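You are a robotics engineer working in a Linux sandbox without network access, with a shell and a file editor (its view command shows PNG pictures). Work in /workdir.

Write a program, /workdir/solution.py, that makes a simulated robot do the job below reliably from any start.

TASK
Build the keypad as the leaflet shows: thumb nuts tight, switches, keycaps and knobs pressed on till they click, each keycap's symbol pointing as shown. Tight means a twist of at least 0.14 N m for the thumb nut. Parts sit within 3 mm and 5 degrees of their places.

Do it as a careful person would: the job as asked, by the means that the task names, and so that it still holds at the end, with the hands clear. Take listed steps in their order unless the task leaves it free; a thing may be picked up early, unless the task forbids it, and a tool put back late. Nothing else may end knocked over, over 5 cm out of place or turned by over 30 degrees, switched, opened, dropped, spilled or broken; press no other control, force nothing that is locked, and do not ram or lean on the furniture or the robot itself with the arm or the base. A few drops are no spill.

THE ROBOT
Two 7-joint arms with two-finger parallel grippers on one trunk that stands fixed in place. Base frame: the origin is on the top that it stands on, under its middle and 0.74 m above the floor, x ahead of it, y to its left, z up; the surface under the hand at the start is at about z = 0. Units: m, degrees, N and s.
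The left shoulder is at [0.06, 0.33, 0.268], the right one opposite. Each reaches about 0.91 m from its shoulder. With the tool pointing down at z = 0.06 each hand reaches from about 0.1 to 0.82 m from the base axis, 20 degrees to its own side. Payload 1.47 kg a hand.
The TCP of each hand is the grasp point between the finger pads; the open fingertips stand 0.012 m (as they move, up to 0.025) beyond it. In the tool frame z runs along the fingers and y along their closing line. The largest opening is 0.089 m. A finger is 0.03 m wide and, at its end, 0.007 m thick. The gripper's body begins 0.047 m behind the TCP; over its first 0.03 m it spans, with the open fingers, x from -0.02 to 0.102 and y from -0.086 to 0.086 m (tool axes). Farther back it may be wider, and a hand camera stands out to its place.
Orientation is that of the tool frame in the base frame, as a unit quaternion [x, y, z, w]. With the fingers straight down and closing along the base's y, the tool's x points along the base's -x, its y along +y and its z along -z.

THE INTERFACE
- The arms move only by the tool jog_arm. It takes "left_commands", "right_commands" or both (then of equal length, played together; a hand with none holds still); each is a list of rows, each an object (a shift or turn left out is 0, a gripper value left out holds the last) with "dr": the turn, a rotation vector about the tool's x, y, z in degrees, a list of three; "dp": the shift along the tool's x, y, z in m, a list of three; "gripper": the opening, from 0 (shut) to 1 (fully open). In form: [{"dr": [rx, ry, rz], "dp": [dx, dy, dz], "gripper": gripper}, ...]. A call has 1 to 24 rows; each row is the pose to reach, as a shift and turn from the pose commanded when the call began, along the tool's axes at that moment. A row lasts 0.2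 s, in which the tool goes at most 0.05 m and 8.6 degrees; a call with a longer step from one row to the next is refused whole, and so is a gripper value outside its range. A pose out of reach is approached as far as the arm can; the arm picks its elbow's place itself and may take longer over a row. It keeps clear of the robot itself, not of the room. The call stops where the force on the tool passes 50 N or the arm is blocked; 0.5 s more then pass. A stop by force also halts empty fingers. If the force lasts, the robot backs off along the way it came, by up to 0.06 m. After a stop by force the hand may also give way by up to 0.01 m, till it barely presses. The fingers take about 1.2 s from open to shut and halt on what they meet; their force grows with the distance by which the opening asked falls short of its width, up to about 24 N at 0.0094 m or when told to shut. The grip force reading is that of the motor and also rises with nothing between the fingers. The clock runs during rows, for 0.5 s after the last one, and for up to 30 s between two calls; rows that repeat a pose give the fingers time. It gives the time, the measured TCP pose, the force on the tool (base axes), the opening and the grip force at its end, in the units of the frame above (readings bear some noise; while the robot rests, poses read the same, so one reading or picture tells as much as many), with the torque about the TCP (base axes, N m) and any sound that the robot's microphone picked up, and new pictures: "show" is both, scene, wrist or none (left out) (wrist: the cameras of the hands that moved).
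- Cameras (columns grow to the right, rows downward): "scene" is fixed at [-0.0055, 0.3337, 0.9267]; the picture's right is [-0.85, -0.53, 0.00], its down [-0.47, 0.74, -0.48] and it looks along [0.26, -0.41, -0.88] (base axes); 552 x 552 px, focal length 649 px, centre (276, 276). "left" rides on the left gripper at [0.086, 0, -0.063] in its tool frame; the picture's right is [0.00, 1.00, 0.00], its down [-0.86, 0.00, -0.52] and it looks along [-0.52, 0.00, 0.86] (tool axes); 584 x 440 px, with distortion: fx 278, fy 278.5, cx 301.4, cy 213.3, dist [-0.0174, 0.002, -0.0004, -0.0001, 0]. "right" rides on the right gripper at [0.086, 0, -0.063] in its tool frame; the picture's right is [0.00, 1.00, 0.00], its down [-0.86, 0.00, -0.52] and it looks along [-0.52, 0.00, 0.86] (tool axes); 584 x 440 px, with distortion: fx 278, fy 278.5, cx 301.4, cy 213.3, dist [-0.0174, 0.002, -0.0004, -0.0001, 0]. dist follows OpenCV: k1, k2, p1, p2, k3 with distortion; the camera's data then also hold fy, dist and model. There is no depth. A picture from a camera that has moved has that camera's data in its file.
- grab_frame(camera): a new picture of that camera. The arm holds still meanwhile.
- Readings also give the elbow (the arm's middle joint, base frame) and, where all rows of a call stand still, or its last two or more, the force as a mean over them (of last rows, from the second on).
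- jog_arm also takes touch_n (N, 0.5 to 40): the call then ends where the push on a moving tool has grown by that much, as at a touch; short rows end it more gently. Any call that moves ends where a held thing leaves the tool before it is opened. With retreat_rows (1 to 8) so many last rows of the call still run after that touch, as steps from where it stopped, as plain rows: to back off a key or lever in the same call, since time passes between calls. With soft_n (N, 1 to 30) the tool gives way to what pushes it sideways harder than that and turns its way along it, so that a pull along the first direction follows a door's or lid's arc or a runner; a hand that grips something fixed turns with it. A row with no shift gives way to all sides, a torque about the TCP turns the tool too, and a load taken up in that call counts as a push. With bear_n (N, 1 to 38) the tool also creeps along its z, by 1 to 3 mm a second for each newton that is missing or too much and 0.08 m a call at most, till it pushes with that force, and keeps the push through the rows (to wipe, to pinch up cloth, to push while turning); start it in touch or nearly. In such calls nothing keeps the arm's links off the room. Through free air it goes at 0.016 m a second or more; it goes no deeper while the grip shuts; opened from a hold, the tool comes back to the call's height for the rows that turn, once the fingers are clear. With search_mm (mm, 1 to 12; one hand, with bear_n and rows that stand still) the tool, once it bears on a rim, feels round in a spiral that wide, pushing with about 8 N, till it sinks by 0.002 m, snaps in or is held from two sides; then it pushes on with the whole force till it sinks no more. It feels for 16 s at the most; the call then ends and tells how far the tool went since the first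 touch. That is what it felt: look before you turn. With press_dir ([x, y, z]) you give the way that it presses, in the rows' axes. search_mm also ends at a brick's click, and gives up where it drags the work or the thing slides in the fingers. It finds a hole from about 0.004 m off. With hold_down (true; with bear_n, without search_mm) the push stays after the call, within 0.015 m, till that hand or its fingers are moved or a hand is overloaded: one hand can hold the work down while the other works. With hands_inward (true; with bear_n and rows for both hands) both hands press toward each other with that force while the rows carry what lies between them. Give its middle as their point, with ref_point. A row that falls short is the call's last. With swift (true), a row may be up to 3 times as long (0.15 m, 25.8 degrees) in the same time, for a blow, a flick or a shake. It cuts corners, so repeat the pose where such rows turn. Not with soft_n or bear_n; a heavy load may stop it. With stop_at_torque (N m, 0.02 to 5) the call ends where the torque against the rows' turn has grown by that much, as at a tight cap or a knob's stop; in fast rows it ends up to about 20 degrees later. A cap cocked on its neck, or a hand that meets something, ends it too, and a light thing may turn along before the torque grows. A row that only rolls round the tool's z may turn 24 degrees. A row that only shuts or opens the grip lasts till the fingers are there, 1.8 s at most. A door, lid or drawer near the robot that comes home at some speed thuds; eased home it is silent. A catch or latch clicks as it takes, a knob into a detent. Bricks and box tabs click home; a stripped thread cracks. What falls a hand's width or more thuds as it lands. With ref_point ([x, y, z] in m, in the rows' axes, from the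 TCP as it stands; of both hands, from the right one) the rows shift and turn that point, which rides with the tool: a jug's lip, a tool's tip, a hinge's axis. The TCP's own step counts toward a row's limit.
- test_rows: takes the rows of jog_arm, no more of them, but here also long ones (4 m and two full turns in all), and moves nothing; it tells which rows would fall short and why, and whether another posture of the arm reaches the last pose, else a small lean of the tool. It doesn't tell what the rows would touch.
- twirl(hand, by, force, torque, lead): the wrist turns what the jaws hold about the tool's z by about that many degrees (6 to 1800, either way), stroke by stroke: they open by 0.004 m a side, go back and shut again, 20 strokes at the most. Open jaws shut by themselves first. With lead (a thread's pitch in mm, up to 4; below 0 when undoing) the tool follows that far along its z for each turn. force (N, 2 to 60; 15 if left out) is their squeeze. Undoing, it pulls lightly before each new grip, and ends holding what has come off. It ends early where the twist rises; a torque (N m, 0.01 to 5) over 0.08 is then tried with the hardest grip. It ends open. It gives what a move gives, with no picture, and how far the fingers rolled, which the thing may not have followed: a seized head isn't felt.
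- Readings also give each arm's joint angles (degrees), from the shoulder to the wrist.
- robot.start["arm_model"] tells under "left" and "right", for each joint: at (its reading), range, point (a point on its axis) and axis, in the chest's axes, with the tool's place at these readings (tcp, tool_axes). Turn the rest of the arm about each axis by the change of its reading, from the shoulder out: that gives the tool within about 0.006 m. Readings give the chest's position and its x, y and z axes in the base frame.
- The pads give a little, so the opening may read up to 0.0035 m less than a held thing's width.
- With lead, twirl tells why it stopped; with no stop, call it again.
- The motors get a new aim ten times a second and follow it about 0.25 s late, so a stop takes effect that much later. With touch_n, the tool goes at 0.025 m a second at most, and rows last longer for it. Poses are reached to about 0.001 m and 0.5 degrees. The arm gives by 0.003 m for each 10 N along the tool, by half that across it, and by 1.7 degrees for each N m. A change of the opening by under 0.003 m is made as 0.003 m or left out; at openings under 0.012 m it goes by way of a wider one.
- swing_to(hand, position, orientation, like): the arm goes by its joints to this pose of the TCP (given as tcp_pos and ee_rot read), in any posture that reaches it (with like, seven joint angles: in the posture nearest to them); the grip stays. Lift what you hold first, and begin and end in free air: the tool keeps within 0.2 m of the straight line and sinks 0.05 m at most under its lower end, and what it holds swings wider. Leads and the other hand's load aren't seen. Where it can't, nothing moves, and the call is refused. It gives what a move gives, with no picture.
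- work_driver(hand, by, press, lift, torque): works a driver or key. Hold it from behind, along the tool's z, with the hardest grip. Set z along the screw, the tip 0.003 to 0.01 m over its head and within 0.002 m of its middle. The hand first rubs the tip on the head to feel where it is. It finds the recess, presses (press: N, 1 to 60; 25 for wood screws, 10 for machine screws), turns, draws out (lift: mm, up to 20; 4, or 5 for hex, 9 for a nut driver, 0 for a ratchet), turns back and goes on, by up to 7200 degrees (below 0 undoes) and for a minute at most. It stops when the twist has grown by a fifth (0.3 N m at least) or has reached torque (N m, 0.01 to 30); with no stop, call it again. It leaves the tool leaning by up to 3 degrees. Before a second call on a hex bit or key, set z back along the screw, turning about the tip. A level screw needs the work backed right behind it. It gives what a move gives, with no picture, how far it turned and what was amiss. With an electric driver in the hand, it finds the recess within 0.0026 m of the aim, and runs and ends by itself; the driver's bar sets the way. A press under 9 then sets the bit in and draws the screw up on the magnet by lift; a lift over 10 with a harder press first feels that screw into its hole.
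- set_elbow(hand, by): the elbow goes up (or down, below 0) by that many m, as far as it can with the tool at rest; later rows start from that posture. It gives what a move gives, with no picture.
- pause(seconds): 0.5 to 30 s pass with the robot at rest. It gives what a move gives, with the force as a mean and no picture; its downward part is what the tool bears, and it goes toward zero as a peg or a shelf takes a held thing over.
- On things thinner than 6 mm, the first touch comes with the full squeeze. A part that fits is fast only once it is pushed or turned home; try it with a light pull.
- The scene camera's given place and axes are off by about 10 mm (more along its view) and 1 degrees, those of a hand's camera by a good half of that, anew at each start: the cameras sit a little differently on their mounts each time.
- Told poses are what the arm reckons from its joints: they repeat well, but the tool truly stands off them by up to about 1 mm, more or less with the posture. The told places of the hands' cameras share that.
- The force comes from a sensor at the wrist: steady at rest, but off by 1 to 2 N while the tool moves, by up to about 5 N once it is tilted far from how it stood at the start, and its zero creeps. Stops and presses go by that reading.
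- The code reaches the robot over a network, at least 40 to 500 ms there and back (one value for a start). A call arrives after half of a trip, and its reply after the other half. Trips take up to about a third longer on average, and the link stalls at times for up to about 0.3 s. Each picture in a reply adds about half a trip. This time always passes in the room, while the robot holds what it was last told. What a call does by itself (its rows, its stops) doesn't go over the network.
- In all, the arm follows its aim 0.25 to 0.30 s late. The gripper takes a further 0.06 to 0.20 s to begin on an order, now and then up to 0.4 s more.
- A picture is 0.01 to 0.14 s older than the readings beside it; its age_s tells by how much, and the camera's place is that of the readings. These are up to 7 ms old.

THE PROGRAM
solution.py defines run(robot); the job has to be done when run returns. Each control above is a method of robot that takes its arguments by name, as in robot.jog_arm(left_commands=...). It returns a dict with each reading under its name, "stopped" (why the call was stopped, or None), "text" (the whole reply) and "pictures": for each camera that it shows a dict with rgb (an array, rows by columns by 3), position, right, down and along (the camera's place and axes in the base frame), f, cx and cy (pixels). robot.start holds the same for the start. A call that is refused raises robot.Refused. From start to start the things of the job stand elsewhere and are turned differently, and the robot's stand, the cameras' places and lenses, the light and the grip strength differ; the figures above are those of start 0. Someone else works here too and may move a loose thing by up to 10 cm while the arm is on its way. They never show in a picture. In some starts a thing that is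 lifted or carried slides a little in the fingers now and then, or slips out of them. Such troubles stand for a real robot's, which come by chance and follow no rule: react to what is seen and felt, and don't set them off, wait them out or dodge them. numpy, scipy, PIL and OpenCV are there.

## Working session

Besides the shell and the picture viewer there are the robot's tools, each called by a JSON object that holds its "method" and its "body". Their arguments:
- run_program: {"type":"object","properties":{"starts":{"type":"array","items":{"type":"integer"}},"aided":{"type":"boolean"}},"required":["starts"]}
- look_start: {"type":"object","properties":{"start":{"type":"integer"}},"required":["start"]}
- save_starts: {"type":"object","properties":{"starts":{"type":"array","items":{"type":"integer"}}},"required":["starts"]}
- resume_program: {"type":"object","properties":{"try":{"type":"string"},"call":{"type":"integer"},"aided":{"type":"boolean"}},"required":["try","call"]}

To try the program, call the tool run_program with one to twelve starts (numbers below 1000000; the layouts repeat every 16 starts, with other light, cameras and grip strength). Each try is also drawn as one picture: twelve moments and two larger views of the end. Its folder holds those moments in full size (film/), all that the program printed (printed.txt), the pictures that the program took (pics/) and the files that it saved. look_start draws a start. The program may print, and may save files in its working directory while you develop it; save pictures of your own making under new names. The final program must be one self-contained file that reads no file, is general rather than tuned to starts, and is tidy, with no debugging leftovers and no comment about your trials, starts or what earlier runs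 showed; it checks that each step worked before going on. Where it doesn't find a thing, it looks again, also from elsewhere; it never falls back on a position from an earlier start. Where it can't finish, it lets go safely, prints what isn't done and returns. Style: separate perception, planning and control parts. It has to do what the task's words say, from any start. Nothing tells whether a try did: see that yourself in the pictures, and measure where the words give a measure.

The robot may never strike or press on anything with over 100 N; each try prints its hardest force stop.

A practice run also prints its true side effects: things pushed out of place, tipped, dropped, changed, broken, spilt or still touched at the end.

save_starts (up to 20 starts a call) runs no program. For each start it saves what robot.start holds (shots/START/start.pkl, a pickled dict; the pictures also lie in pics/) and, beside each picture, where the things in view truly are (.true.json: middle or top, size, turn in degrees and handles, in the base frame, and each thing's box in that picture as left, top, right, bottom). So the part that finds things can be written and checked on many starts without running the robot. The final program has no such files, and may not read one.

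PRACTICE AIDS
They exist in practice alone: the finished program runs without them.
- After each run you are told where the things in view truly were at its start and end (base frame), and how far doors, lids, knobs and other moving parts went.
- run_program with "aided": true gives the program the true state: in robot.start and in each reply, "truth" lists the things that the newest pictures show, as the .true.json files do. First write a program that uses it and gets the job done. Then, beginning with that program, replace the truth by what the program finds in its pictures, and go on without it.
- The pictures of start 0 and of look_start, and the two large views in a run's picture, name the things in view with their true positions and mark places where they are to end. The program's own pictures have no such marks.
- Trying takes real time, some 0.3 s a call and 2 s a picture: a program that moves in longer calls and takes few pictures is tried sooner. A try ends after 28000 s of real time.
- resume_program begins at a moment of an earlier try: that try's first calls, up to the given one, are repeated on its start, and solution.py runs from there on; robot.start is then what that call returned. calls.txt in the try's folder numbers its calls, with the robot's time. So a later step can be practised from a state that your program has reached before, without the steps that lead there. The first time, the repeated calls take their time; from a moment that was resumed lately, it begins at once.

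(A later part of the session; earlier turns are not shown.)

{"method": "resume_program", "body": {"try": "055_start79", "call": 505, "aided": true}}

```text
start 79: the program ran to its end; ended at 1107 s after 176 calls; force stops 0; side effects: none; picture: runs/057_start79/film.png
truly, at the start (base frame, m): keypad case middle [0.295, 0.06, 0.017], turned -90.0 degrees; brass weight middle [0.295, 0.214, 0.005], turned -88.0 degrees; circuit board middle [0.415, -0.165, 0.018], turned -47.0 degrees; switch plate middle [0.452, -0.037, 0.016], turned -92.0 degrees; thumb nut middle [0.247, -0.123, 0.007], turned -59.0 degrees; thumb nut middle [0.374, 0.12, 0.007], turned -174.0 degrees; key switch middle [0.431, 0.375, 0.008], turned -113.0 degrees; key switch middle [0.377, 0.034, 0.008], turned 178.0 degrees; key switch middle [0.203, 0.109, 0.008], turned 21.0 degrees; key switch middle [0.119, 0.133, 0.008], turned -43.0 degrees; key switch middle [0.201, 0.318, 0.008], turned 11.0 degrees; key switch middle [0.146, 0.264, 0.008], turned -77.0 degrees; red keycap middle [0.238, 0.164, 0.006], turned 11.0 degrees; green keycap middle [0.266, -0.233, 0.006], turned 103.0 degrees; yellow keycap middle [0.302, -0.179, 0.006], turned 48.0 degrees; white keycap middle [0.162, -0.16, 0.006], turned -88.0 degrees
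truly, at the end (base frame, m): keypad case middle [0.296, 0.059, 0.017], turned -89.0 degrees; brass weight middle [0.296, 0.059, 0.015], turned 91.0 degrees; switch plate middle [0.452, -0.037, 0.016], turned -92.0 degrees; thumb nut middle [0.373, 0.125, 0.007], turned 177.0 degrees; key switch middle [0.431, 0.375, 0.008], turned -113.0 degrees; key switch middle [0.377, 0.034, 0.008], turned 178.0 degrees; key switch middle [0.203, 0.109, 0.008], turned 21.0 degrees; key switch middle [0.119, 0.133, 0.008], turned -43.0 degrees; key switch middle [0.201, 0.318, 0.008], turned 11.0 degrees; key switch middle [0.146, 0.264, 0.008], turned -77.0 degrees; red keycap middle [0.238, 0.164, 0.006], turned 11.0 degrees; purple keycap middle [0.383, -0.017, 0.006], turned -114.0 degrees; dial knob middle [0.155, -0.001, 0.008], turned 5.0 degrees; dial knob middle [0.167, -0.072, 0.008], turned -84.0 degrees; teal block middle [0.362, -0.464, 0.043], turned -90.0 degrees; orange block middle [0.296, -0.464, 0.03], turned -90.0 degrees
Trying again, as something lies in the way of the weight.
The keypad is built.
```

```bash
cd /workdir && cut -c1-230 runs/057_start79/log.txt | grep -v "closer\|inhand" | head -50
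```

```text
[505 0s v-1] STEP 1 lay_in ('weight', 0, 0) call 505
[556 869s v15] SURVEY 7 cpu 31 views 16 mem 404 case [294.93  59.72  -0.01 -89.87] missing {} odd [('board', array([ 416.43, -162.77,    9.6 ,   12.6 ,  -13.28,  -46.54])), ('plate', array([452.32, -36.69,  14.14,  -0.  ,  -0.  , 
[557 869s v15] CHOOSE weight [278.96 112.47  31.63 -78.23] right flip cost 17.7 head -168 wrist 129 tilt 10 open 89 spin 0 span 0.455
[562 907s v16]    jog_a r {'touch_n': 5} z 58.2 F [0.2, 0.4, 0.2] w 88.3  []
[564 910s v17]    jog_a r {'touch_n': 4} z 39.5 F [0.2, 0.3, 0.1] w 88.3  []
[570 924s v18]    jog_a r {'touch_n': 2} z 24.4 F [-0.3, -0.1, 0.3] w 80.0 part [ 45.78 -76.32  11.05  51.35  -0.37 179.88] ['stopped in row 11 (right hand): touch']
[572 926s v18] SET DOWN weight [215.67  13.78   0.     0.     0.    90.01] flip
[575 933s v18]    swing r {} z 220.0 F [0.1, 0.3, 0.3] w 88.7  []
[577 934s v18] CHOOSE weight [215.67  13.78   0.    90.01] right fit cost 0.0 head -90 wrist 204 tilt 0 open 40 spin 180 span 0.301
[582 943s v19]    jog_a r {'touch_n': 5} z 49.3 F [0.4, 0.4, 0.2] w 40.1  []
[584 945s v20]    jog_a r {'touch_n': 4} z 29.3 F [0.1, 0.1, 0.4] w 40.1  []
[591 951s v22]   track True sup 0.88 d [-1.09  0.65  0.72  0.11] z 0.7
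[592 957s v22]    jog_a r {'touch_n': 7} z 53.3 F [-0.2, -2.6, -0.1] w 26.0 part [  0.29  -0.59  23.37   5.42  -5.29 179.91] ['stopped in row 24 (right hand): touch']
[592 957s v22] SETBACK something lies in the way of the weight
[598 968s v22]    jog_a r {'touch_n': 2} z 31.8 F [0.1, 0.5, 0.1] w 26.0 part [ 45.86 -79.55   1.67  -0.16   0.   179.6 ] ['stopped in row 11 (right hand): touch']
[600 971s v22] SET DOWN weight [216.23  14.62   0.     0.     0.    89.84] 
[651 1028s v38]   inspect weight none
[651 1028s v38] SURVEY 8 cpu 36 views 16 mem 409 case [294.97  59.63   0.52 -89.85] missing {} odd [('board', array([ 416.76, -162.42,    9.98,   12.78,  -12.92,  -46.32])), ('plate', array([452.39, -36.39,  14.28,  -0.  ,  -0.  ,
[653 1060s v38] CHOOSE weight [216.85  14.42   0.18 -90.41] left fit cost 0.0 head 90 wrist 153 tilt 0 open 40 spin 0 span 0.277
[659 1072s v39]    jog_a l {'touch_n': 5} z 49.0 F [-0.5, -0.7, -0.3] w 39.5  []
[661 1074s v40]    jog_a l {'touch_n': 4} z 29.5 F [-0.2, -0.9, -0.1] w 39.5  []
[668 1080s v42]   track True sup 0.89 d [ 0.05  0.97 -0.18  0.01] z 0.3
[669 1086s v42]    jog_a l {'touch_n': 7} z 52.1 F [-1.6, 1.4, -2.3] w 26.0 part [ 0.39  0.77 22.48 -5.02  5.03  0.1 ] []
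[670 1090s v42]    jog_a l {'touch_n': 7} z 49.1 F [-0.8, 0.6, -1.3] w 26.0 part [ 0.82  1.11 19.27 -0.08  2.03  0.15] []
[672 1094s v42]    jog_a l {'touch_n': 4} z 46.3 F [-0.6, -1.0, -0.2] w 32.5  []
[678 1102s v42]    jog_a l {'touch_n': 3} z 44.4 F [-0.7, -0.6, 0.8] w 0.0  ['stopped in row 8 (left hand): touch']
[678 1102s v42]   top 19.6
[681 1107s v42] END real 298 cpu 75
```

```bash
cd /workdir && cat src/c_views.py && exp/mk.sh final && awk 'length>100{print FILENAME": "FNR": "length}' solution.py; wc -l solution.py; grep -n -i "trial\|start [0-9]\|earlier run\|debug\|TODO" solution.py
```

```text
# ==========================================================================
# Perception: pictures, and fitting models to their edges
# ==========================================================================

def sample(image, pixels, interpolation=cv2.INTER_LINEAR):
    """The image's values at pixels of any array shape."""
    flat = pixels.reshape(-1, 2)
    padded = np.zeros((len(flat) // 1024 + 1, 1024, 2), np.float32)
    padded.reshape(-1, 2)[:len(flat)] = flat
    values = cv2.remap(image, padded, None, interpolation).reshape(padded.size // 2, -1)
    return values[:len(flat)].reshape(pixels.shape[:-1] + image.shape[2:])


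def gradients(image, blur):
    smooth = cv2.GaussianBlur(image, (0, 0), blur)
    return cv2.Scharr(smooth, -1, 1, 0, scale=1 / 32), cv2.Scharr(smooth, -1, 0, 1, scale=1 / 32)


def direction_field(gx, gy, floor):
    """Edge directions as doubled-angle vectors whose length saturates at 1."""
    xx, yy, xy = (np.mean(a * b, axis=2) for a, b in ((gx, gx), (gy, gy), (gx, gy)))
    return np.dstack([xx - yy, 2 * xy]) / (xx + yy + floor ** 2)[..., None]


class Lens:
    """What is known of one hand's camera."""

    def __init__(self):
        self.mount = CAMERA_MOUNT.copy()
        self.grey = np.array([0.0, 0.0, np.log(100)])


class View:
    """One picture of a hand's camera, with the pose of the tool that took it."""

    EDGE_FLOOR = 2.5

    def __init__(self, picture, lens, tool, opening):
        self.picture, self.lens, self.tool, self.opening = picture, lens, tool, opening
        self.rgb = np.ascontiguousarray(picture["rgb"], np.uint8)
        self.size = np.array(self.rgb.shape[1::-1])
        self.focal = np.array([picture["f"], picture.get("fy", picture["f"])])
        self.centre = np.array([picture["cx"], picture["cy"]])
        self.distortion = np.array(picture.get("dist", np.zeros(5)), float)
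        self.gx, self.gy = gradients(self.lifted, 0.6)
        self.blockers = [(solid, tool) for solid in finger_solids(opening)]
        self.fields, self.tints = {}, None

    @property
    def lifted(self):
        """The picture with its dark tones brightened."""
        return cv2.LUT(self.rgb, np.float32(255 * np.linspace(0, 1, 256) ** 0.8))

    @property
    def camera(self):
        return self.tool @ self.lens.mount

    @property
    def eye(self):
        return self.camera[:3, 3]

    def to_pixels(self, local):
        """Pixels of points that are given in the camera's frame."""
        x, y = (local[..., i] / np.maximum(local[..., 2], 1e-4) for i in (0, 1))
        k1, k2, p1, p2, k3 = self.distortion[:5]
        r2 = np.minimum(x * x + y * y, 4.0)
        radial = 1 + r2 * (k1 + r2 * (k2 + r2 * k3))
        inside = r2 < 4.0
        bent = np.stack([x * radial + inside * (2 * p1 * x * y + p2 * (r2 + 2 * x * x)),
                         y * radial + inside * (p1 * (r2 + 2 * y * y) + 2 * p2 * x * y)], -1)
        return bent * self.focal + self.centre

    def project(self, points):
        return self.to_pixels(transform(invert(self.camera), points))

    def hide_behind(self, shape, pose):
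        self.blockers += [(solid, pose) for solid in shape.solids]

    def sees(self, points, blockers=()):
        """Which points lie in the picture and aren't hidden."""
        pixels = self.project(points)
        seen = np.all((pixels > 4) & (pixels < self.size - 5), axis=1)
        for solid, pose in itertools.chain(self.blockers, blockers):
            back = invert(pose)
            seen[seen] = ~solid.hides(transform(back, points[seen]), transform(back, self.eye),
                                      0.8 * MM)
        return seen

    def clear_pixels(self, blockers=()):
        """A mask of the pixels that neither the hand nor the blockers cover."""
        mask = np.zeros(self.rgb.shape[:2], np.float32)
        mask[3:-30, 3:-3] = 1
        for solid, pose in itertools.chain(self.blockers, blockers):
            local = transform(invert(self.camera) @ pose, solid.corners)
            if local[:, 2].min() > 5 * MM:
                cv2.fillConvexPoly(mask, cv2.convexHull(self.to_pixels(local).astype(np.int32)), 0)
        return cv2.erode(mask, np.ones((3, 3)))

    def edge_field(self, blur):
        if blur not in self.fields:
            field = direction_field(self.gx, self.gy, self.EDGE_FLOOR)
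            self.fields[blur] = cv2.GaussianBlur(field, (0, 0), blur)
        return self.fields[blur]


class Outline:
    """The edges of a shape at a pose, as one view should show them."""

    def __init__(self, view, shape, pose, blockers=()):
        edges = shape.facing(transform(invert(pose), view.eye))
        edges = edges[view.sees(transform(pose, edges[:, :3]), blockers)]
        self.view, self.local = view, edges[:, :3]
        self.points = transform(pose, self.local)
        self.pixels = view.project(self.points)
        step = view.project(self.points + 1e-4 * edges[:, 3:6] @ pose[:3, :3].T) - self.pixels
        self.tangents = unit(step)
        self.normals = self.tangents[:, ::-1] * (1, -1)
        length = np.linalg.norm(step, axis=1) * edges[:, 12] / 1e-4
        self.weights = edges[:, 13] * np.minimum(length / 2, 1)
        self.ridge = edges[:, 15] > 0

    def measure(self, reach):
        """The way from each sample to the picture's nearest edge, and that edge's clarity."""
        steps = np.arange(-reach - 1.5, reach + 1.6, 0.5)
        line = self.pixels[:, None] + steps[None, :, None] * self.normals[:, None]
        pixels = np.stack([line + side * self.tangents[:, None] for side in (-0.7, 0.7)])
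        gx, gy = (sample(g, pixels, cv2.INTER_CUBIC).mean(0) for g in (self.view.gx, self.view.gy))
        across = gx * self.normals[:, None, :1] + gy * self.normals[:, None, 1:]
        along = gx * self.tangents[:, None, :1] + gy * self.tangents[:, None, 1:]
        light = across.mean(2)
        strength = np.where(self.ridge[:, None], np.maximum(light[:, :-4] - light[:, 4:], 0),
                            np.sqrt(np.mean(across ** 2, 2))[:, 2:-2])
        steps = steps[2:-2]
        inner = strength[:, 1:-1]
        peaks = (inner >= strength[:, :-2]) & (inner > strength[:, 2:])
        merit = peaks * inner * np.exp(-0.5 * (steps[1:-1] / (0.6 * reach)) ** 2)
        rows, best = np.arange(len(merit)), merit.argmax(1) + 1
        before, peak, after = (strength[rows, best + i] for i in (-1, 0, 1))
        bend = np.minimum(before - 2 * peak + after, -1e-6)
        offsets = steps[best] + 0.25 * np.clip((before - after) / bend, -1, 1)
        askew = np.mean(along[rows, best + 2] ** 2, 1)
        clarity = (merit.max(1) > 0) * peak ** 2 / (peak ** 2 + 2 * askew + View.EDGE_FLOOR ** 2)
        return offsets, clarity

    def pull(self, reach):
        """Each sample's way to its edge, and its weight in a robust fit."""
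        offsets, clarity = self.measure(reach)
        return offsets, self.weights * clarity / (1 + (offsets / (0.3 * reach)) ** 2)

    def slopes(self, pivot):
        """How each sample moves along its normal as the shape shifts or turns about pivot."""
        local = transform(invert(self.view.camera), self.points)
        flat = self.normals * self.view.focal
        slope = np.column_stack([flat, -np.sum(flat * local[:, :2], 1) / local[:, 2]])
        slope = slope / local[:, 2:] @ self.view.camera[:3, :3].T
        return np.hstack([slope, np.cross(self.points - pivot, slope)])


def play(xy=20.0, z=0.0, tilt=0.0, yaw=20.0):
    """How far a fit may stray from its first guess: millimetres and degrees."""
    return np.maximum(np.r_[xy * MM, xy * MM, z * MM, np.radians([tilt, tilt, yaw])], 1e-7)


def nudge(pose, vector):
    """A pose shifted, and turned about its own origin, along the axes of the room."""
    return make_pose(small_pose(vector)[:3, :3] @ pose[:3, :3], pose[:3, 3] + vector[:3])


def refine(shape, pose, views, freedom, reaches=(4, 3, 2, 1.5, 1.5), blockers=(), guess=None):
    """Moves the pose till the shape's edges lie on those in the views."""
    guess = pose if guess is None else guess
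    prior = 0.3 / freedom ** 2
    for reach in reaches:
        strayed = np.r_[pose[:3, 3] - guess[:3, 3],
                        np.radians(rotation_vector(pose @ invert(guess)))]
        normal, pull = np.diag(prior), -prior * strayed
        for view in views:
            outline = Outline(view, shape, pose, blockers)
            offsets, weights = outline.pull(reach)
            slopes = outline.slopes(pose[:3, 3])
            normal = normal + slopes.T @ (slopes * weights[:, None])
            pull = pull + slopes.T @ (weights * offsets)
        pose = nudge(pose, np.linalg.solve(normal, pull))
    return pose


def support(shape, pose, views, blockers=()):
    """The share of the shape's visible edges that the views bear out."""
    found = total = 0.0
    for view in views:
        outline = Outline(view, shape, pose, blockers)
        offsets, clarity = outline.measure(1.5)
        found += np.sum(outline.weights * clarity * (np.abs(offsets) < 0.9))
        total += np.sum(outline.weights)
    return found / max(total, 8.0)


def search(shape, pose, views, moves, blur, blockers):
    """The best of the poses that the moves (shifts in the room) lead to: (score, pose)."""
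    scores, total = np.zeros(len(moves)), 1e-6
    for view in views:
        outline = Outline(view, shape, pose, blockers)
        used = np.flatnonzero(~outline.ridge)
        used = used[::max(1, len(used) // 120)]
        nx, ny = outline.normals[used].T
        wanted = np.stack([nx * nx - ny * ny, 2 * nx * ny], 1) * outline.weights[used, None]
        pixels = view.project(outline.points[used] + moves[:, None])
        scores += np.sum(sample(view.edge_field(blur), pixels) * wanted, axis=(1, 2))
        total += outline.weights[used].sum()
    return scores.max() / total, shift(*moves[scores.argmax()]) @ pose


def grid(reach, step, z_reach=0.0):
    """Shifts on a grid, for search(); in millimetres."""
    flat = np.arange(-(reach // step), reach // step + 1) * step
    rising = np.arange(-(z_reach // step), z_reach // step + 1) * step
    return np.array(list(itertools.product(flat, flat, rising))) * MM


def calibrate_on_fingers(views):
    """Finds how a camera sits on its hand from where its pictures show the open fingers."""
    lens = views[0].lens
    lens.mount = CAMERA_MOUNT
    picture = dict(views[0].picture, rgb=np.mean([view.rgb for view in views], 0).round())
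    mean = View(picture, lens, np.eye(4), FULL_OPENING)
    mean.blockers = []
    shape, moves = finger_outline(), grid(20, 2, 20)
    outline = Outline(mean, shape, np.eye(4))
    pixels = mean.project(outline.points[::2] + moves[:, None])
    gx, gy = (sample(g.mean(2), pixels) for g in gradients(mean.lifted, 2.5))
    outward = -gx * outline.normals[::2, 0] - gy * outline.normals[::2, 1]
    pose = shift(*moves[np.argmax(np.tanh(outward / 6).sum(1))])
    pose = refine(shape, pose, [mean], play(20, 20, 1, 1), (6, 5, 4, 3, 2, 1.5, 1.5, 1.5))
    lens.mount = invert(pose) @ CAMERA_MOUNT


def calibrate_on_parts(views, fits):
    """Turns a camera's mount about the TCP till its views agree on the fits (shape, pose)."""
    lens, poses = views[0].lens, [pose for _, pose in fits]
    freedom = np.concatenate([play(0, 0, 0.3, 0.3)] + [play(5, 5, 1, 2)] * len(fits))
    for reach in (6, 5, 4, 3, 2, 1.5, 1.5):
        normal, pull = np.diag(0.3 / freedom ** 2), np.zeros(len(freedom))
        for view, i in itertools.product(views, range(len(fits))):
            outline = Outline(view, fits[i][0], poses[i])
            offsets, weights = outline.pull(reach)
            slopes = np.zeros((len(offsets), len(freedom)))
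            slopes[:, 3:6] = -outline.slopes(view.tool[:3, 3])[:, 3:] @ view.tool[:3, :3]
            slopes[:, 6 * i + 6:6 * i + 12] = outline.slopes(poses[i][:3, 3])
            normal += slopes.T @ (slopes * weights[:, None])
            pull += slopes.T @ (weights * offsets)
        steps = np.linalg.solve(normal, pull).reshape(-1, 6)
        lens.mount = small_pose(steps[0]) @ lens.mount
        poses = [nudge(pose, step) for pose, step in zip(poses, steps[1:])]
2545 solution.py
```

```bash
cd /workdir && rm -rf exp/src_058 && cp -r src exp/src_058 && cp solution.py exp/solution_058.py
```

```text
(no output)
```

{"method": "run_program", "body": {"starts": [2000,2001,2002,2003,2004,2005,2006,2007], "aided": false}}

```text
start 2000: the program ran to its end; ended at 1870 s after 1019 calls; force stops 0; side effects: none; picture: runs/058_start2000/film.png
truly, at the start (base frame, m): keypad case middle [0.28, -0.07, 0.017], turned -84.0 degrees; brass weight middle [0.102, 0.217, 0.005], turned -28.0 degrees; circuit board middle [0.422, -0.161, 0.027], turned 80.0 degrees; switch plate middle [0.44, -0.163, 0.016], turned -89.0 degrees; thumb nut middle [0.362, -0.013, 0.007], turned 139.0 degrees; thumb nut middle [0.197, -0.23, 0.007], turned 1.0 degrees; key switch middle [0.369, 0.049, 0.008], turned -96.0 degrees; key switch middle [0.151, -0.056, 0.008], turned 3.0 degrees; key switch middle [0.375, 0.257, 0.008], turned -97.0 degrees; key switch middle [0.196, -0.059, 0.008], turned -4.0 degrees; key switch middle [0.207, 0.239, 0.008], turned -131.0 degrees; key switch middle [0.232, 0.101, 0.008], turned 145.0 degrees; red keycap middle [0.374, -0.082, 0.006], turned 68.0 degrees; green keycap middle [0.104, -0.261, 0.006], turned 126.0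 degrees; yellow keycap middle [0.286, -0.209, 0.006], turned 85.0 degrees; white keycap middle [0.369, -0.3, 0.006], turned 14.0 degrees
truly, at the end (base frame, m): keypad case middle [0.28, -0.07, 0.017], turned -84.0 degrees; circuit board middle [0.28, -0.069, 0.029], turned -84.0 degrees; switch plate middle [0.28, -0.069, 0.025], turned -84.0 degrees; thumb nut middle [0.271, 0.013, 0.033], turned 103.0 degrees; thumb nut middle [0.289, -0.154, 0.033], turned -24.0 degrees; key switch middle [0.257, -0.02, 0.029], turned -84.0 degrees; key switch middle [0.299, -0.071, 0.029], turned 6.0 degrees; key switch middle [0.26, -0.047, 0.029], turned -174.0 degrees; key switch middle [0.293, -0.016, 0.029], turned 6.0 degrees; key switch middle [0.263, -0.075, 0.029], turned -174.0 degrees; key switch middle [0.296, -0.044, 0.029], turned 96.0 degrees; red keycap middle [0.293, -0.016, 0.039], turned -84.0 degrees; green keycap middle [0.296, -0.044, 0.039], turned -83.0 degrees; yellow keycap middle [0.299, -0.071, 0.039], turned -84.0 degrees; white keycap middle [0.257, -0.02, 0.039], turned -83.0 degrees; blue keycap middle [0.26, -0.047, 0.039], turned -84.0 degrees
Trying again, as no plate is in sight.
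Trying again, as the switch slipped out of the fingers.
Trying again, as the blue keycap has shifted in the fingers.
Trying again, as something is in the way of the fingers at the purple keycap.
The keypad is built.

start 2001: the program ran to its end; ended at 1868 s after 1023 calls; force stops 0; side effects: none; picture: runs/058_start2001/film.png
truly, at the start (base frame, m): keypad case middle [0.349, -0.055, 0.017], turned -90.0 degrees; brass weight middle [0.136, 0.133, 0.005], turned 129.0 degrees; circuit board middle [0.35, 0.186, 0.01], turned 32.0 degrees; switch plate middle [0.452, -0.149, 0.016], turned -91.0 degrees; thumb nut middle [0.171, -0.182, 0.007], turned -31.0 degrees; thumb nut middle [0.115, -0.184, 0.007], turned 94.0 degrees; key switch middle [0.209, -0.004, 0.008], turned 88.0 degrees; key switch middle [0.085, -0.001, 0.008], turned 20.0 degrees; key switch middle [0.089, 0.206, 0.008], turned 60.0 degrees; key switch middle [0.122, -0.139, 0.008], turned -74.0 degrees; key switch middle [0.162, 0.023, 0.008], turned 57.0 degrees; key switch middle [0.206, 0.093, 0.008], turned -30.0 degrees; red keycap middle [0.074, -0.185, 0.006], turned 25.0 degrees; green keycap middle [0.236, 0.054, 0.006], turned 71.0 degrees; yellow keycap middle [0.354, -0.345, 0.006], turned 15.0 degrees; white keycap middle [0.205, -0.055, 0.006], turned 165.0 degrees
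truly, at the end (base frame, m): keypad case middle [0.346, -0.052, 0.017], turned -92.0 degrees; circuit board middle [0.347, -0.052, 0.029], turned -92.0 degrees; switch plate middle [0.346, -0.052, 0.025], turned -92.0 degrees; thumb nut middle [0.348, 0.032, 0.033], turned -74.0 degrees; thumb nut middle [0.344, -0.136, 0.033], turned 37.0 degrees; key switch middle [0.364, -0.056, 0.029], turned 89.0 degrees; key switch middle [0.33, 0.001, 0.029], turned -92.0 degrees; key switch middle [0.328, -0.055, 0.029], turned 88.0 degrees; key switch middle [0.329, -0.027, 0.029], turned -92.0 degrees; red keycap middle [0.366, -0.001, 0.039], turned -92.0 degrees; green keycap middle [0.365, -0.028, 0.039], turned -92.0 degrees; yellow keycap middle [0.364, -0.056, 0.039], turned -92.0 degrees; white keycap middle [0.33, 0.001, 0.039], turned -93.0 degrees; blue keycap middle [0.329, -0.027, 0.039], turned -92.0 degrees; purple keycap middle [0.328, -0.055, 0.039], turned -92.0 degrees; dial knob middle [0.361, -0.096, 0.036], turned -74.0 degrees
Trying again, as the switch slipped out of the fingers.
Trying again, as the white keycap has shifted in the fingers.
Trying again, as the white keycap isn't where it was.
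The keypad is built.

start 2002: the program ran to its end; ended at 1270 s after 718 calls; force stops 0; side effects: none; picture: runs/058_start2002/film.png
truly, at the start (base frame, m): keypad case middle [0.283, -0.03, 0.017], turned -88.0 degrees; brass weight middle [0.391, 0.22, 0.005], turned 35.0 degrees; circuit board middle [0.439, -0.032, 0.023], turned 107.0 degrees; switch plate middle [0.46, -0.198, 0.016], turned -86.0 degrees; thumb nut middle [0.251, -0.272, 0.007], turned 58.0 degrees; thumb nut middle [0.13, -0.222, 0.007], turned -114.0 degrees; key switch middle [0.193, 0.232, 0.008], turned 176.0 degrees; key switch middle [0.126, 0.212, 0.008], turned -13.0 degrees; key switch middle [0.264, 0.314, 0.008], turned 53.0 degrees; key switch middle [0.222, 0.039, 0.008], turned -99.0 degrees; key switch middle [0.125, -0.034, 0.008], turned -94.0 degrees; key switch middle [0.344, 0.053, 0.008], turned 179.0 degrees; red keycap middle [0.144, -0.095, 0.006], turned -6.0 degrees; green keycap middle [0.237, -0.323, 0.006], turned 56.0 degrees; yellow keycap middle [0.289, -0.201, 0.006], turned -13.0 degrees; white keycap middle [0.288, -0.338, 0.006], turned -77.0 degrees
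truly, at the end (base frame, m): keypad case middle [0.283, -0.032, 0.017], turned -89.0 degrees; circuit board middle [0.282, -0.031, 0.029], turned -89.0 degrees; switch plate middle [0.283, -0.031, 0.025], turned -89.0 degrees; thumb nut middle [0.281, 0.052, 0.033], turned 40.0 degrees; thumb nut middle [0.285, -0.116, 0.033], turned 175.0 degrees; key switch middle [0.264, -0.008, 0.029], turned -179.0 degrees; key switch middle [0.265, -0.036, 0.029], turned 1.0 degrees; key switch middle [0.264, 0.02, 0.029], turned 0.0 degrees; key switch middle [0.301, -0.035, 0.029], turned -179.0 degrees; key switch middle [0.3, -0.007, 0.029], turned -179.0 degrees; key switch middle [0.299, 0.021, 0.029], turned -179.0 degrees; red keycap middle [0.299, 0.021, 0.039], turned -89.0 degrees; green keycap middle [0.3, -0.007, 0.039], turned -88.0 degrees; yellow keycap middle [0.301, -0.035, 0.039], turned -89.0 degrees; white keycap middle [0.264, 0.02, 0.039], turned -89.0 degrees; blue keycap middle [0.264, -0.008, 0.039], turned -89.0 degrees
The keypad is built.

start 2003: the program ran to its end; ended at 1302 s after 750 calls; force stops 0; side effects: none; picture: runs/058_start2003/film.png
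truly, at the start (base frame, m): keypad case middle [0.328, -0.062, 0.017], turned -83.0 degrees; brass weight middle [0.363, 0.132, 0.005], turned -98.0 degrees; circuit board middle [0.162, -0.097, 0.02], turned 121.0 degrees; switch plate middle [0.435, -0.155, 0.016], turned -90.0 degrees; thumb nut middle [0.176, 0.088, 0.007], turned -139.0 degrees; thumb nut middle [0.033, -0.12, 0.007], turned -38.0 degrees; key switch middle [0.497, 0.09, 0.008], turned 96.0 degrees; key switch middle [0.242, 0.159, 0.008], turned 134.0 degrees; key switch middle [0.353, 0.233, 0.008], turned 104.0 degrees; key switch middle [0.242, 0.058, 0.008], turned 126.0 degrees; key switch middle [0.294, 0.093, 0.008], turned -44.0 degrees; key switch middle [0.247, 0.206, 0.008], turned -115.0 degrees; red keycap middle [0.356, -0.304, 0.006], turned -161.0 degrees; green keycap middle [0.217, -0.062, 0.006], turned -112.0 degrees; yellow keycap middle [0.358, -0.348, 0.006], turned -4.0 degrees; white keycap middle [0.276, -0.269, 0.006], turned 81.0 degrees
truly, at the end (base frame, m): keypad case middle [0.328, -0.063, 0.017], turned -83.0 degrees; circuit board middle [0.328, -0.062, 0.029], turned -83.0 degrees; switch plate middle [0.328, -0.062, 0.025], turned -83.0 degrees; thumb nut middle [0.318, 0.021, 0.033], turned 169.0 degrees; thumb nut middle [0.339, -0.146, 0.033], turned -128.0 degrees; key switch middle [0.307, -0.041, 0.029], turned -173.0 degrees; key switch middle [0.347, -0.064, 0.029], turned 97.0 degrees; key switch middle [0.304, -0.013, 0.029], turned 97.0 degrees; key switch middle [0.339, -0.008, 0.029], turned 97.0 degrees; key switch middle [0.343, -0.036, 0.029], turned -82.0 degrees; key switch middle [0.311, -0.068, 0.029], turned -173.0 degrees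; red keycap middle [0.339, -0.008, 0.039], turned -82.0 degrees; green keycap middle [0.343, -0.036, 0.039], turned -83.0 degrees; yellow keycap middle [0.347, -0.064, 0.039], turned -83.0 degrees; white keycap middle [0.304, -0.013, 0.039], turned -83.0 degrees; blue keycap middle [0.307, -0.041, 0.039], turned -82.0 degrees
Trying again, as no blue keycap is in sight.
The keypad is built.

start 2004: the program ran to its end; ended at 2141 s after 1126 calls; force stops 0; side effects: none; picture: runs/058_start2004/film.png
truly, at the start (base frame, m): keypad case middle [0.276, 0.072, 0.017], turned -99.0 degrees; brass weight middle [0.292, 0.356, 0.005], turned 164.0 degrees; circuit board middle [0.331, 0.259, 0.017], turned -14.0 degrees; switch plate middle [0.443, -0.039, 0.016], turned -94.0 degrees; thumb nut middle [0.234, -0.143, 0.007], turned 38.0 degrees; thumb nut middle [0.089, -0.126, 0.007], turned 27.0 degrees; key switch middle [0.135, 0.228, 0.008], turned -10.0 degrees; key switch middle [0.366, 0.046, 0.008], turned 75.0 degrees; key switch middle [0.124, 0.181, 0.008], turned -103.0 degrees; key switch middle [0.079, 0.148, 0.008], turned -80.0 degrees; key switch middle [0.12, 0.116, 0.008], turned 92.0 degrees; key switch middle [0.376, 0.146, 0.008], turned 106.0 degrees; red keycap middle [0.229, -0.059, 0.006], turned 44.0 degrees; green keycap middle [0.153, -0.135, 0.006], turned 175.0 degrees; yellow keycap middle [0.286, -0.082, 0.006], turned -21.0 degrees; white keycap middle [0.179, -0.214, 0.006], turned -68.0 degrees
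truly, at the end (base frame, m): keypad case middle [0.274, 0.073, 0.017], turned -99.0 degrees; circuit board middle [0.274, 0.074, 0.029], turned -99.0 degrees; switch plate middle [0.274, 0.073, 0.025], turned -99.0 degrees; thumb nut middle [0.287, 0.156, 0.033], turned -7.0 degrees; thumb nut middle [0.261, -0.01, 0.033], turned -6.0 degrees; key switch middle [0.256, 0.072, 0.029], turned -9.0 degrees; key switch middle [0.3, 0.122, 0.029], turned 81.0 degrees; key switch middle [0.26, 0.1, 0.029], turned -99.0 degrees; key switch middle [0.265, 0.128, 0.029], turned -99.0 degrees; key switch middle [0.291, 0.067, 0.029], turned 171.0 degrees; key switch middle [0.296, 0.094, 0.029], turned -99.0 degrees; red keycap middle [0.3, 0.122, 0.039], turned -100.0 degrees; green keycap middle [0.296, 0.094, 0.039], turned -99.0 degrees; yellow keycap middle [0.291, 0.067, 0.039], turned -99.0 degrees; white keycap middle [0.265, 0.128, 0.039], turned -99.0 degrees; blue keycap middle [0.26, 0.1, 0.039], turned -99.0 degrees
Trying again, as the weight slipped out of the fingers.
Trying again, as the fingers didn't close on the board.
Trying again, as the switch slipped out of the fingers.
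Trying again, as the switch isn't where it was.
Trying again, as the red keycap has shifted in the fingers.
The keypad is built.

start 2005: the program ran to its end; ended at 1784 s after 865 calls; force stops 0; side effects: none; picture: runs/058_start2005/film.png
truly, at the start (base frame, m): keypad case middle [0.14, 0.106, 0.017], turned 63.0 degrees; brass weight middle [0.265, 0.214, 0.005], turned -115.0 degrees; circuit board middle [0.426, 0.238, 0.02], turned 120.0 degrees; switch plate middle [0.436, -0.105, 0.016], turned -90.0 degrees; thumb nut middle [0.362, -0.095, 0.007], turned 59.0 degrees; thumb nut middle [0.243, 0.031, 0.007], turned -14.0 degrees; key switch middle [0.155, 0.327, 0.008], turned -94.0 degrees; key switch middle [0.36, 0.0, 0.008], turned 89.0 degrees; key switch middle [0.127, -0.047, 0.008], turned 89.0 degrees; key switch middle [0.338, -0.204, 0.008], turned -65.0 degrees; key switch middle [0.28, 0.338, 0.008], turned 5.0 degrees; key switch middle [0.292, 0.041, 0.008], turned -13.0 degrees; red keycap middle [0.449, -0.254, 0.006], turned 115.0 degrees; green keycap middle [0.275, -0.16, 0.006], turned -128.0 degrees; yellow keycap middle [0.432, -0.322, 0.006], turned 28.0 degrees; white keycap middle [0.231, -0.116, 0.006], turned 84.0 degrees
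truly, at the end (base frame, m): keypad case middle [0.214, 0.113, 0.017], turned 0.0 degrees; circuit board middle [0.215, 0.113, 0.029], turned 0.0 degrees; switch plate middle [0.214, 0.113, 0.025], turned 0.0 degrees; thumb nut middle [0.298, 0.112, 0.033], turned 25.0 degrees; thumb nut middle [0.13, 0.113, 0.033], turned -71.0 degrees; key switch middle [0.218, 0.095, 0.029], turned -180.0 degrees; key switch middle [0.162, 0.131, 0.029], turned 90.0 degrees; key switch middle [0.218, 0.131, 0.029], turned 90.0 degrees; key switch middle [0.162, 0.095, 0.029], turned 0.0 degrees; key switch middle [0.19, 0.095, 0.029], turned 0.0 degrees; key switch middle [0.19, 0.131, 0.029], turned 0.0 degrees; red keycap middle [0.162, 0.131, 0.039], turned 0.0 degrees; green keycap middle [0.19, 0.131, 0.039], turned 0.0 degrees; yellow keycap middle [0.218, 0.131, 0.039], turned 0.0 degrees; white keycap middle [0.162, 0.095, 0.039], turned 0.0 degrees; blue keycap middle [0.19, 0.095, 0.039], turned 0.0 degrees
Trying again, as the yellow keycap isn't where it was.
The keypad is built.

start 2006: the program ran to its end; ended at 1986 s after 1286 calls; force stops 2, the hardest at 50 N; side effects: none; picture: runs/058_start2006/film.png
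truly, at the start (base frame, m): keypad case middle [0.283, 0.049, 0.017], turned -91.0 degrees; brass weight middle [0.152, 0.232, 0.005], turned -37.0 degrees; circuit board middle [0.483, 0.017, 0.019], turned 92.0 degrees; switch plate middle [0.432, -0.034, 0.016], turned -88.0 degrees; thumb nut middle [0.307, -0.135, 0.007], turned 171.0 degrees; thumb nut middle [0.36, -0.192, 0.007], turned -100.0 degrees; key switch middle [0.361, 0.3, 0.008], turned 11.0 degrees; key switch middle [0.278, 0.214, 0.008], turned -175.0 degrees; key switch middle [0.36, 0.202, 0.008], turned 40.0 degrees; key switch middle [0.23, 0.332, 0.008], turned 18.0 degrees; key switch middle [0.182, 0.17, 0.008], turned 137.0 degrees; key switch middle [0.161, 0.311, 0.008], turned -129.0 degrees; red keycap middle [0.129, -0.12, 0.006], turned -110.0 degrees; green keycap middle [0.122, 0.061, 0.006], turned 85.0 degrees; yellow keycap middle [0.216, -0.012, 0.006], turned -79.0 degrees; white keycap middle [0.148, -0.035, 0.006], turned -110.0 degrees
truly, at the end (base frame, m): keypad case middle [0.22, 0.074, 0.023], turned -90.0 degrees; circuit board middle [0.223, 0.073, 0.035], turned -90.0 degrees; switch plate middle [0.222, 0.074, 0.03], turned -90.0 degrees; thumb nut middle [0.223, -0.01, 0.038], turned 172.0 degrees; thumb nut middle [0.223, 0.158, 0.038], turned -123.0 degrees; key switch middle [0.24, 0.07, 0.031], turned 0.0 degrees; key switch middle [0.24, 0.126, 0.031], turned 180.0 degrees; key switch middle [0.24, 0.098, 0.031], turned 0.0 degrees; key switch middle [0.205, 0.098, 0.038], turned 0.0 degrees; key switch middle [0.205, 0.126, 0.038], turned 90.0 degrees; key switch middle [0.205, 0.07, 0.038], turned 180.0 degrees; red keycap middle [0.242,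 0.126, 0.04], turned -90.0 degrees; green keycap middle [0.242, 0.098, 0.04], turned -90.0 degrees; yellow keycap middle [0.242, 0.07, 0.04], turned -90.0 degrees; white keycap middle [0.276, 0.218, 0.006], turned -60.0 degrees; blue keycap middle [0.195, 0.065, 0.005], turned -1.0 degrees
Trying again, as the white keycap doesn't find its way in.
Trying again, as the white keycap slipped out of the fingers.
Trying again, as the keypad isn't where it was.
Trying again, as the keypad isn't where it was.
Trying again, as the white keycap slipped out of the fingers.
Trying again, as the keypad isn't where it was.
Trying again, as the white keycap has shifted in the fingers.
Trying again, as the keypad isn't where it was.
Trying again, as the keypad isn't where it was.
Trying again, as the keypad isn't where it was.
Not done: a white keycap, a blue keycap, a purple keycap, a knob, a knob

start 2007: the program ran to its end; ended at 1805 s after 1005 calls; force stops 0; side effects: none; picture: runs/058_start2007/film.png
truly, at the start (base frame, m): keypad case middle [0.259, 0.045, 0.017], turned -87.0 degrees; brass weight middle [0.155, 0.214, 0.005], turned 173.0 degrees; circuit board middle [0.374, 0.331, 0.01], turned 13.0 degrees; switch plate middle [0.385, -0.055, 0.016], turned -90.0 degrees; thumb nut middle [0.062, -0.157, 0.007], turned 24.0 degrees; thumb nut middle [0.157, -0.106, 0.007], turned -128.0 degrees; key switch middle [0.321, 0.095, 0.008], turned -62.0 degrees; key switch middle [0.32, 0.051, 0.008], turned 167.0 degrees; key switch middle [0.262, 0.197, 0.008], turned 126.0 degrees; key switch middle [0.263, 0.249, 0.008], turned -48.0 degrees; key switch middle [0.299, 0.354, 0.008], turned -76.0 degrees; key switch middle [0.078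, 0.163, 0.008], turned -166.0 degrees; red keycap middle [0.112, -0.033, 0.006], turned 31.0 degrees; green keycap middle [0.376, -0.25, 0.006], turned -161.0 degrees; yellow keycap middle [0.095, -0.102, 0.006], turned 101.0 degrees; white keycap middle [0.162, 0.047, 0.006], turned -130.0 degrees
truly, at the end (base frame, m): keypad case middle [0.273, 0.047, 0.017], turned -79.0 degrees; circuit board middle [0.272, 0.047, 0.029], turned -79.0 degrees; switch plate middle [0.272, 0.047, 0.025], turned -79.0 degrees; thumb nut middle [0.289, -0.035, 0.033], turned 33.0 degrees; thumb nut middle [0.257, 0.129, 0.033], turned 73.0 degrees; key switch middle [0.291, 0.047, 0.029], turned 11.0 degrees; key switch middle [0.255, 0.04, 0.029], turned -169.0 degrees; key switch middle [0.28, 0.102, 0.029], turned 101.0 degrees; key switch middle [0.245, 0.095, 0.029], turned -79.0 degrees; key switch middle [0.285, 0.074, 0.029], turned -169.0 degrees; key switch middle [0.25, 0.067, 0.029], turned -169.0 degrees; red keycap middle [0.28, 0.102, 0.039], turned -79.0 degrees; green keycap middle [0.285, 0.074, 0.039], turned -79.0 degrees; yellow keycap middle [0.291, 0.047, 0.039], turned -79.0 degrees; white keycap middle [0.245, 0.095, 0.039], turned -79.0 degrees; blue keycap middle [0.25, 0.067, 0.039], turned -79.0 degrees
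Trying again, as the weight isn't where it was.
Trying again, as the fingers didn't close on the weight.
Trying again, as the fingers didn't close on the weight.
Trying again, as the keypad isn't where it was.
The keypad is built.
```

View /workdir/runs/058_start2006/film.png

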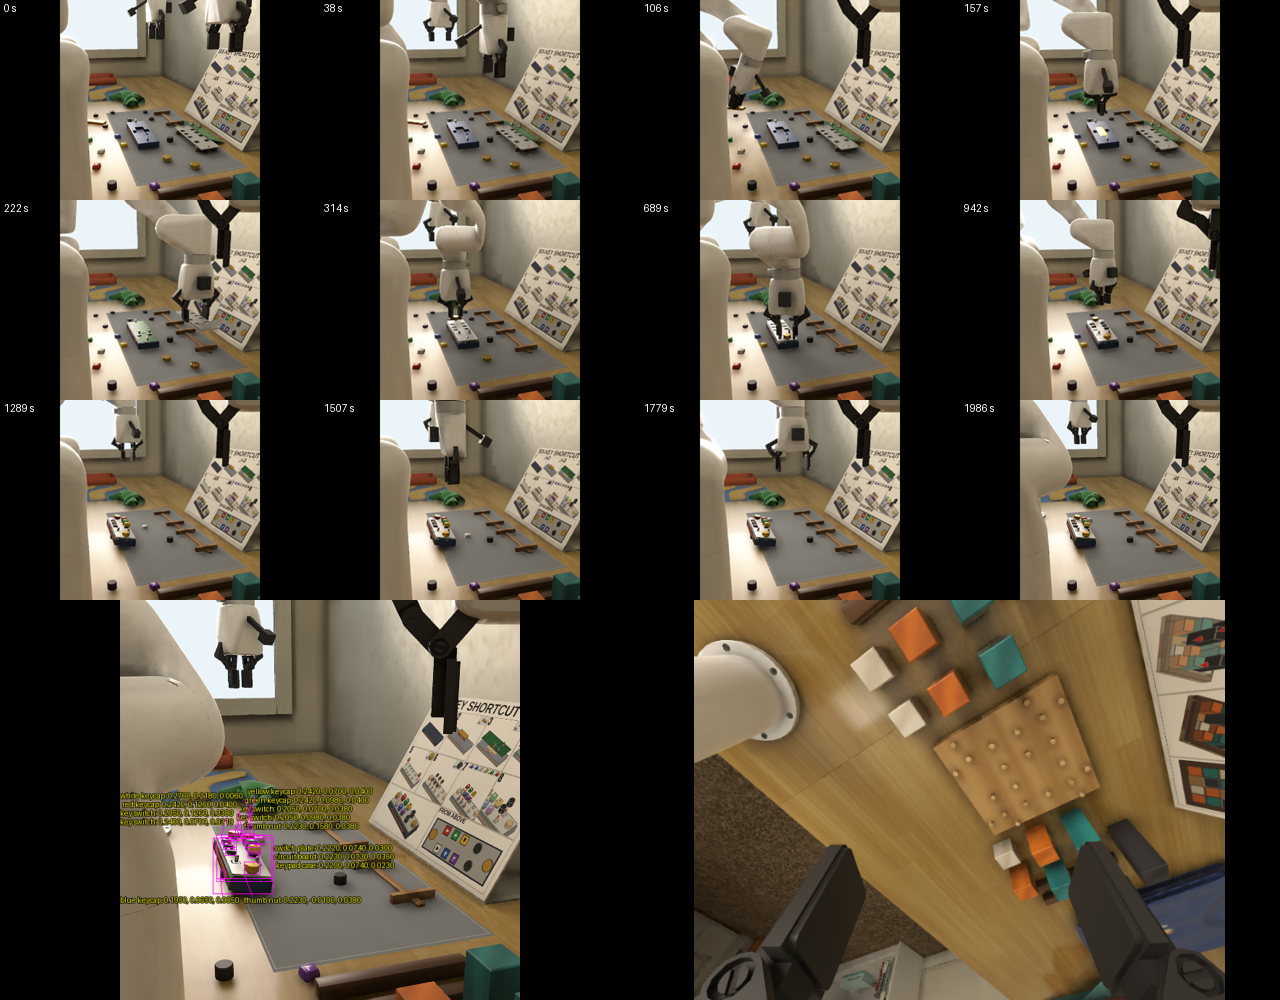

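```bash
cd /workdir/runs/058_start2006 && ls | head; ls pics | wc -l; ls pics | tail -5; grep -n -i "force\|stop" calls.txt | grep -v "touch" | head -20; sed -n 1,5p calls.txt | cut -c1-300
```

```text
calls.txt
film
film.png
pics
printed.txt
solution.py
596
983_right.png
986_right.json
986_right.png
992_right.json
992_right.png
1 0.2 s test_rows
2 4.0 s jog_arm
3 4.1 s test_rows
4 7.3 s jog_arm
5 7.4 s grab_frame
```

```bash
cd /workdir/runs/058_start2006 && awk '$2>1130 && $2<1300 {printf "%s:%s:%s ", $1,$2,substr($4,1,4)}' calls.txt; echo; ls pics | grep png | sort -n | tr '\n' ' ' | cut -c1500-3400; cat /workdir/exp/mont.py
```

```text
655:1130.2:jog_ 656:1131.0:jog_ 657:1133.9:test 658:1135.1:jog_ 659:1136.0:jog_ 660:1136.2:test 661:1139.8:jog_ 662:1141.8:jog_ 663:1141.8:grab 664:1142.0:test 665:1144.4:jog_ 666:1144.5:grab 667:1144.6:test 668:1147.2:jog_ 669:1147.2:grab 670:1147.4:test 671:1151.4:jog_ 672:1151.4:grab 673:1151.6:test 674:1154.4:jog_ 675:1154.5:grab 676:1154.6:test 677:1156.1:jog_ 678:1156.2:grab 679:1156.3:test 680:1158.3:jog_ 681:1158.4:grab 682:1158.5:test 683:1160.9:jog_ 684:1161.0:grab 685:1161.2:test 686:1165.5:jog_ 687:1165.6:test 688:1167.9:jog_ 689:1169.7:jog_ 690:1169.8:grab 691:1170.0:test 692:1172.4:jog_ 693:1172.4:grab 694:1172.6:test 695:1174.4:jog_ 696:1174.4:grab 697:1174.6:test 698:1177.8:jog_ 699:1177.9:grab 700:1178.0:test 701:1180.8:jog_ 702:1180.9:grab 703:1181.0:test 704:1182.4:jog_ 705:1182.5:grab 706:1182.6:test 707:1185.2:jog_ 708:1185.3:grab 709:1185.4:test 710:1188.6:jog_ 711:1188.7:grab 712:1218.8:test 713:1220.4:jog_ 714:1220.5:grab 715:1220.6:test 716:1223.6:jog_ 717:1223.7:grab 718:1223.9:test 719:1226.8:jog_ 720:1226.9:grab 721:1236.6:jog_ 722:1236.7:test 723:1236.9:test 724:1238.9:jog_ 725:1239.0:grab 726:1240.1:jog_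 727:1243.1:jog_ 728:1243.2:grab 729:1245.5:jog_ 730:1246.7:jog_ 731:1246.8:grab 732:1247.8:jog_ 733:1250.3:test 734:1251.7:jog_ 735:1254.6:jog_ 736:1255.8:jog_ 737:1256.8:jog_ 738:1257.7:test 739:1257.9:test 740:1260.9:jog_ 741:1261.0:grab 742:1261.7:test 743:1261.8:test 744:1264.8:jog_ 745:1264.9:grab 746:1266.2:jog_ 747:1269.2:jog_ 748:1269.3:grab 749:1271.6:jog_ 750:1273.0:jog_ 751:1273.1:grab 752:1274.1:jog_ 753:1274.3:test 754:1275.5:jog_ 755:1276.3:jog_ 756:1276.4:grab 757:1277.6:jog_ 758:1280.5:test 759:1281.8:jog_ 760:1284.7:jog_ 761:1285.9:jog_ 762:1286.9:jog_ 763:1287.1:test 764:1289.1:jog_ 765:1290.7:jog_ 766:1290.8:grab 767:1291.0:test 768:1293.4:jog_ 769:1293.4:grab 770:1293.6:test 771:1295.4:jog_ 772:1295.5:grab 773:1295.6:test 774:1298.8:jog_ 775:1298.9:grab 776:1299.1:test 
70_right.png 573_right.png 579_right.png 587_right.png 592_right.png 595_right.png 598_right.png 603_right.png 611_right.png 617_right.png 621_right.png 624_right.png 629_right.png 637_right.png 642_right.png 645_right.png 648_right.png 653_right.png 708_right.png 711_right.png 714_right.png 717_right.png 720_right.png 723_right.png 726_right.png 730_right.png 736_left.png 739_left.png 742_left.png 745_left.png 748_left.png 751_left.png 754_left.png 757_left.png 760_left.png 764_left.png 767_left.png 772_left.png 775_left.png 778_left.png 788_left.png 792_left.png 795_left.png 798_left.png 803_left.png 814_left.png 817_left.png 820_left.png 823_left.png 826_left.png 829_left.png 832_left.png 835_left.png 840_right.png 843_right.png 846_right.png 849_right.png 852_right.png 855_right.png 858_right.png 861_right.png 864_right.png 868_right.png 871_right.png 878_left.png 881_left.png 884_left.png 889_left.png 894_left.png 897_left.png 900_left.png 903_left.png 906_left.png 909_left.png 912_left.png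 915_left.png 923_right.png 926_right.png 929_right.png 933_right.png 936_right.png 939_right.png 942_right.png 945_right.png 948_right.png 951_right.png 954_right.png 959_right.png 962_right.png 965_right.png 980_right.png 983_right.png 986_right.png 992_right.png 1002_right.png 1005_right.png 1008_right.png 1011_right.png 1014_right.png 1017_right.png 1020_right.png 1023_right.png 1028_left.png 1031_left.png 1034_left.png 1037_left.png 1040_left.png 1043_left.png 1046_left.png 1049_left.png 1053_left.png 1056_left.png 1059_left.png 1064_left.png 1067_left.png 1070_left.png 1075_left.png 1085_left.png 1088_left.png 1091_left.png 1094_left.png 1097_left.png 1100_left.png 1103_left.png 1106_left.png 1111_right.png 1114_right.png 1117_right.png 1120_right.png 1123_right.png 1126_right.png 1130_right.png 1133_right.png 1139_right.png 1142_right.png 1145_right.png 1152_left.png 1155
import sys,cv2,numpy as np
def mont(ims,cols,out=None):
    h=max(i.shape[0] for i in ims); w=max(i.shape[1] for i in ims)
    ims=[cv2.copyMakeBorder(i,0,h-i.shape[0],0,w-i.shape[1],cv2.BORDER_CONSTANT) for i in ims]
    while len(ims)%cols: ims.append(np.zeros_like(ims[0]))
    m=np.vstack([np.hstack(ims[i:i+cols]) for i in range(0,len(ims),cols)])
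    if out: cv2.imwrite(out,m)
    return m
def up(i,s): return cv2.resize(i,None,fx=s,fy=s,interpolation=cv2.INTER_CUBIC)
```

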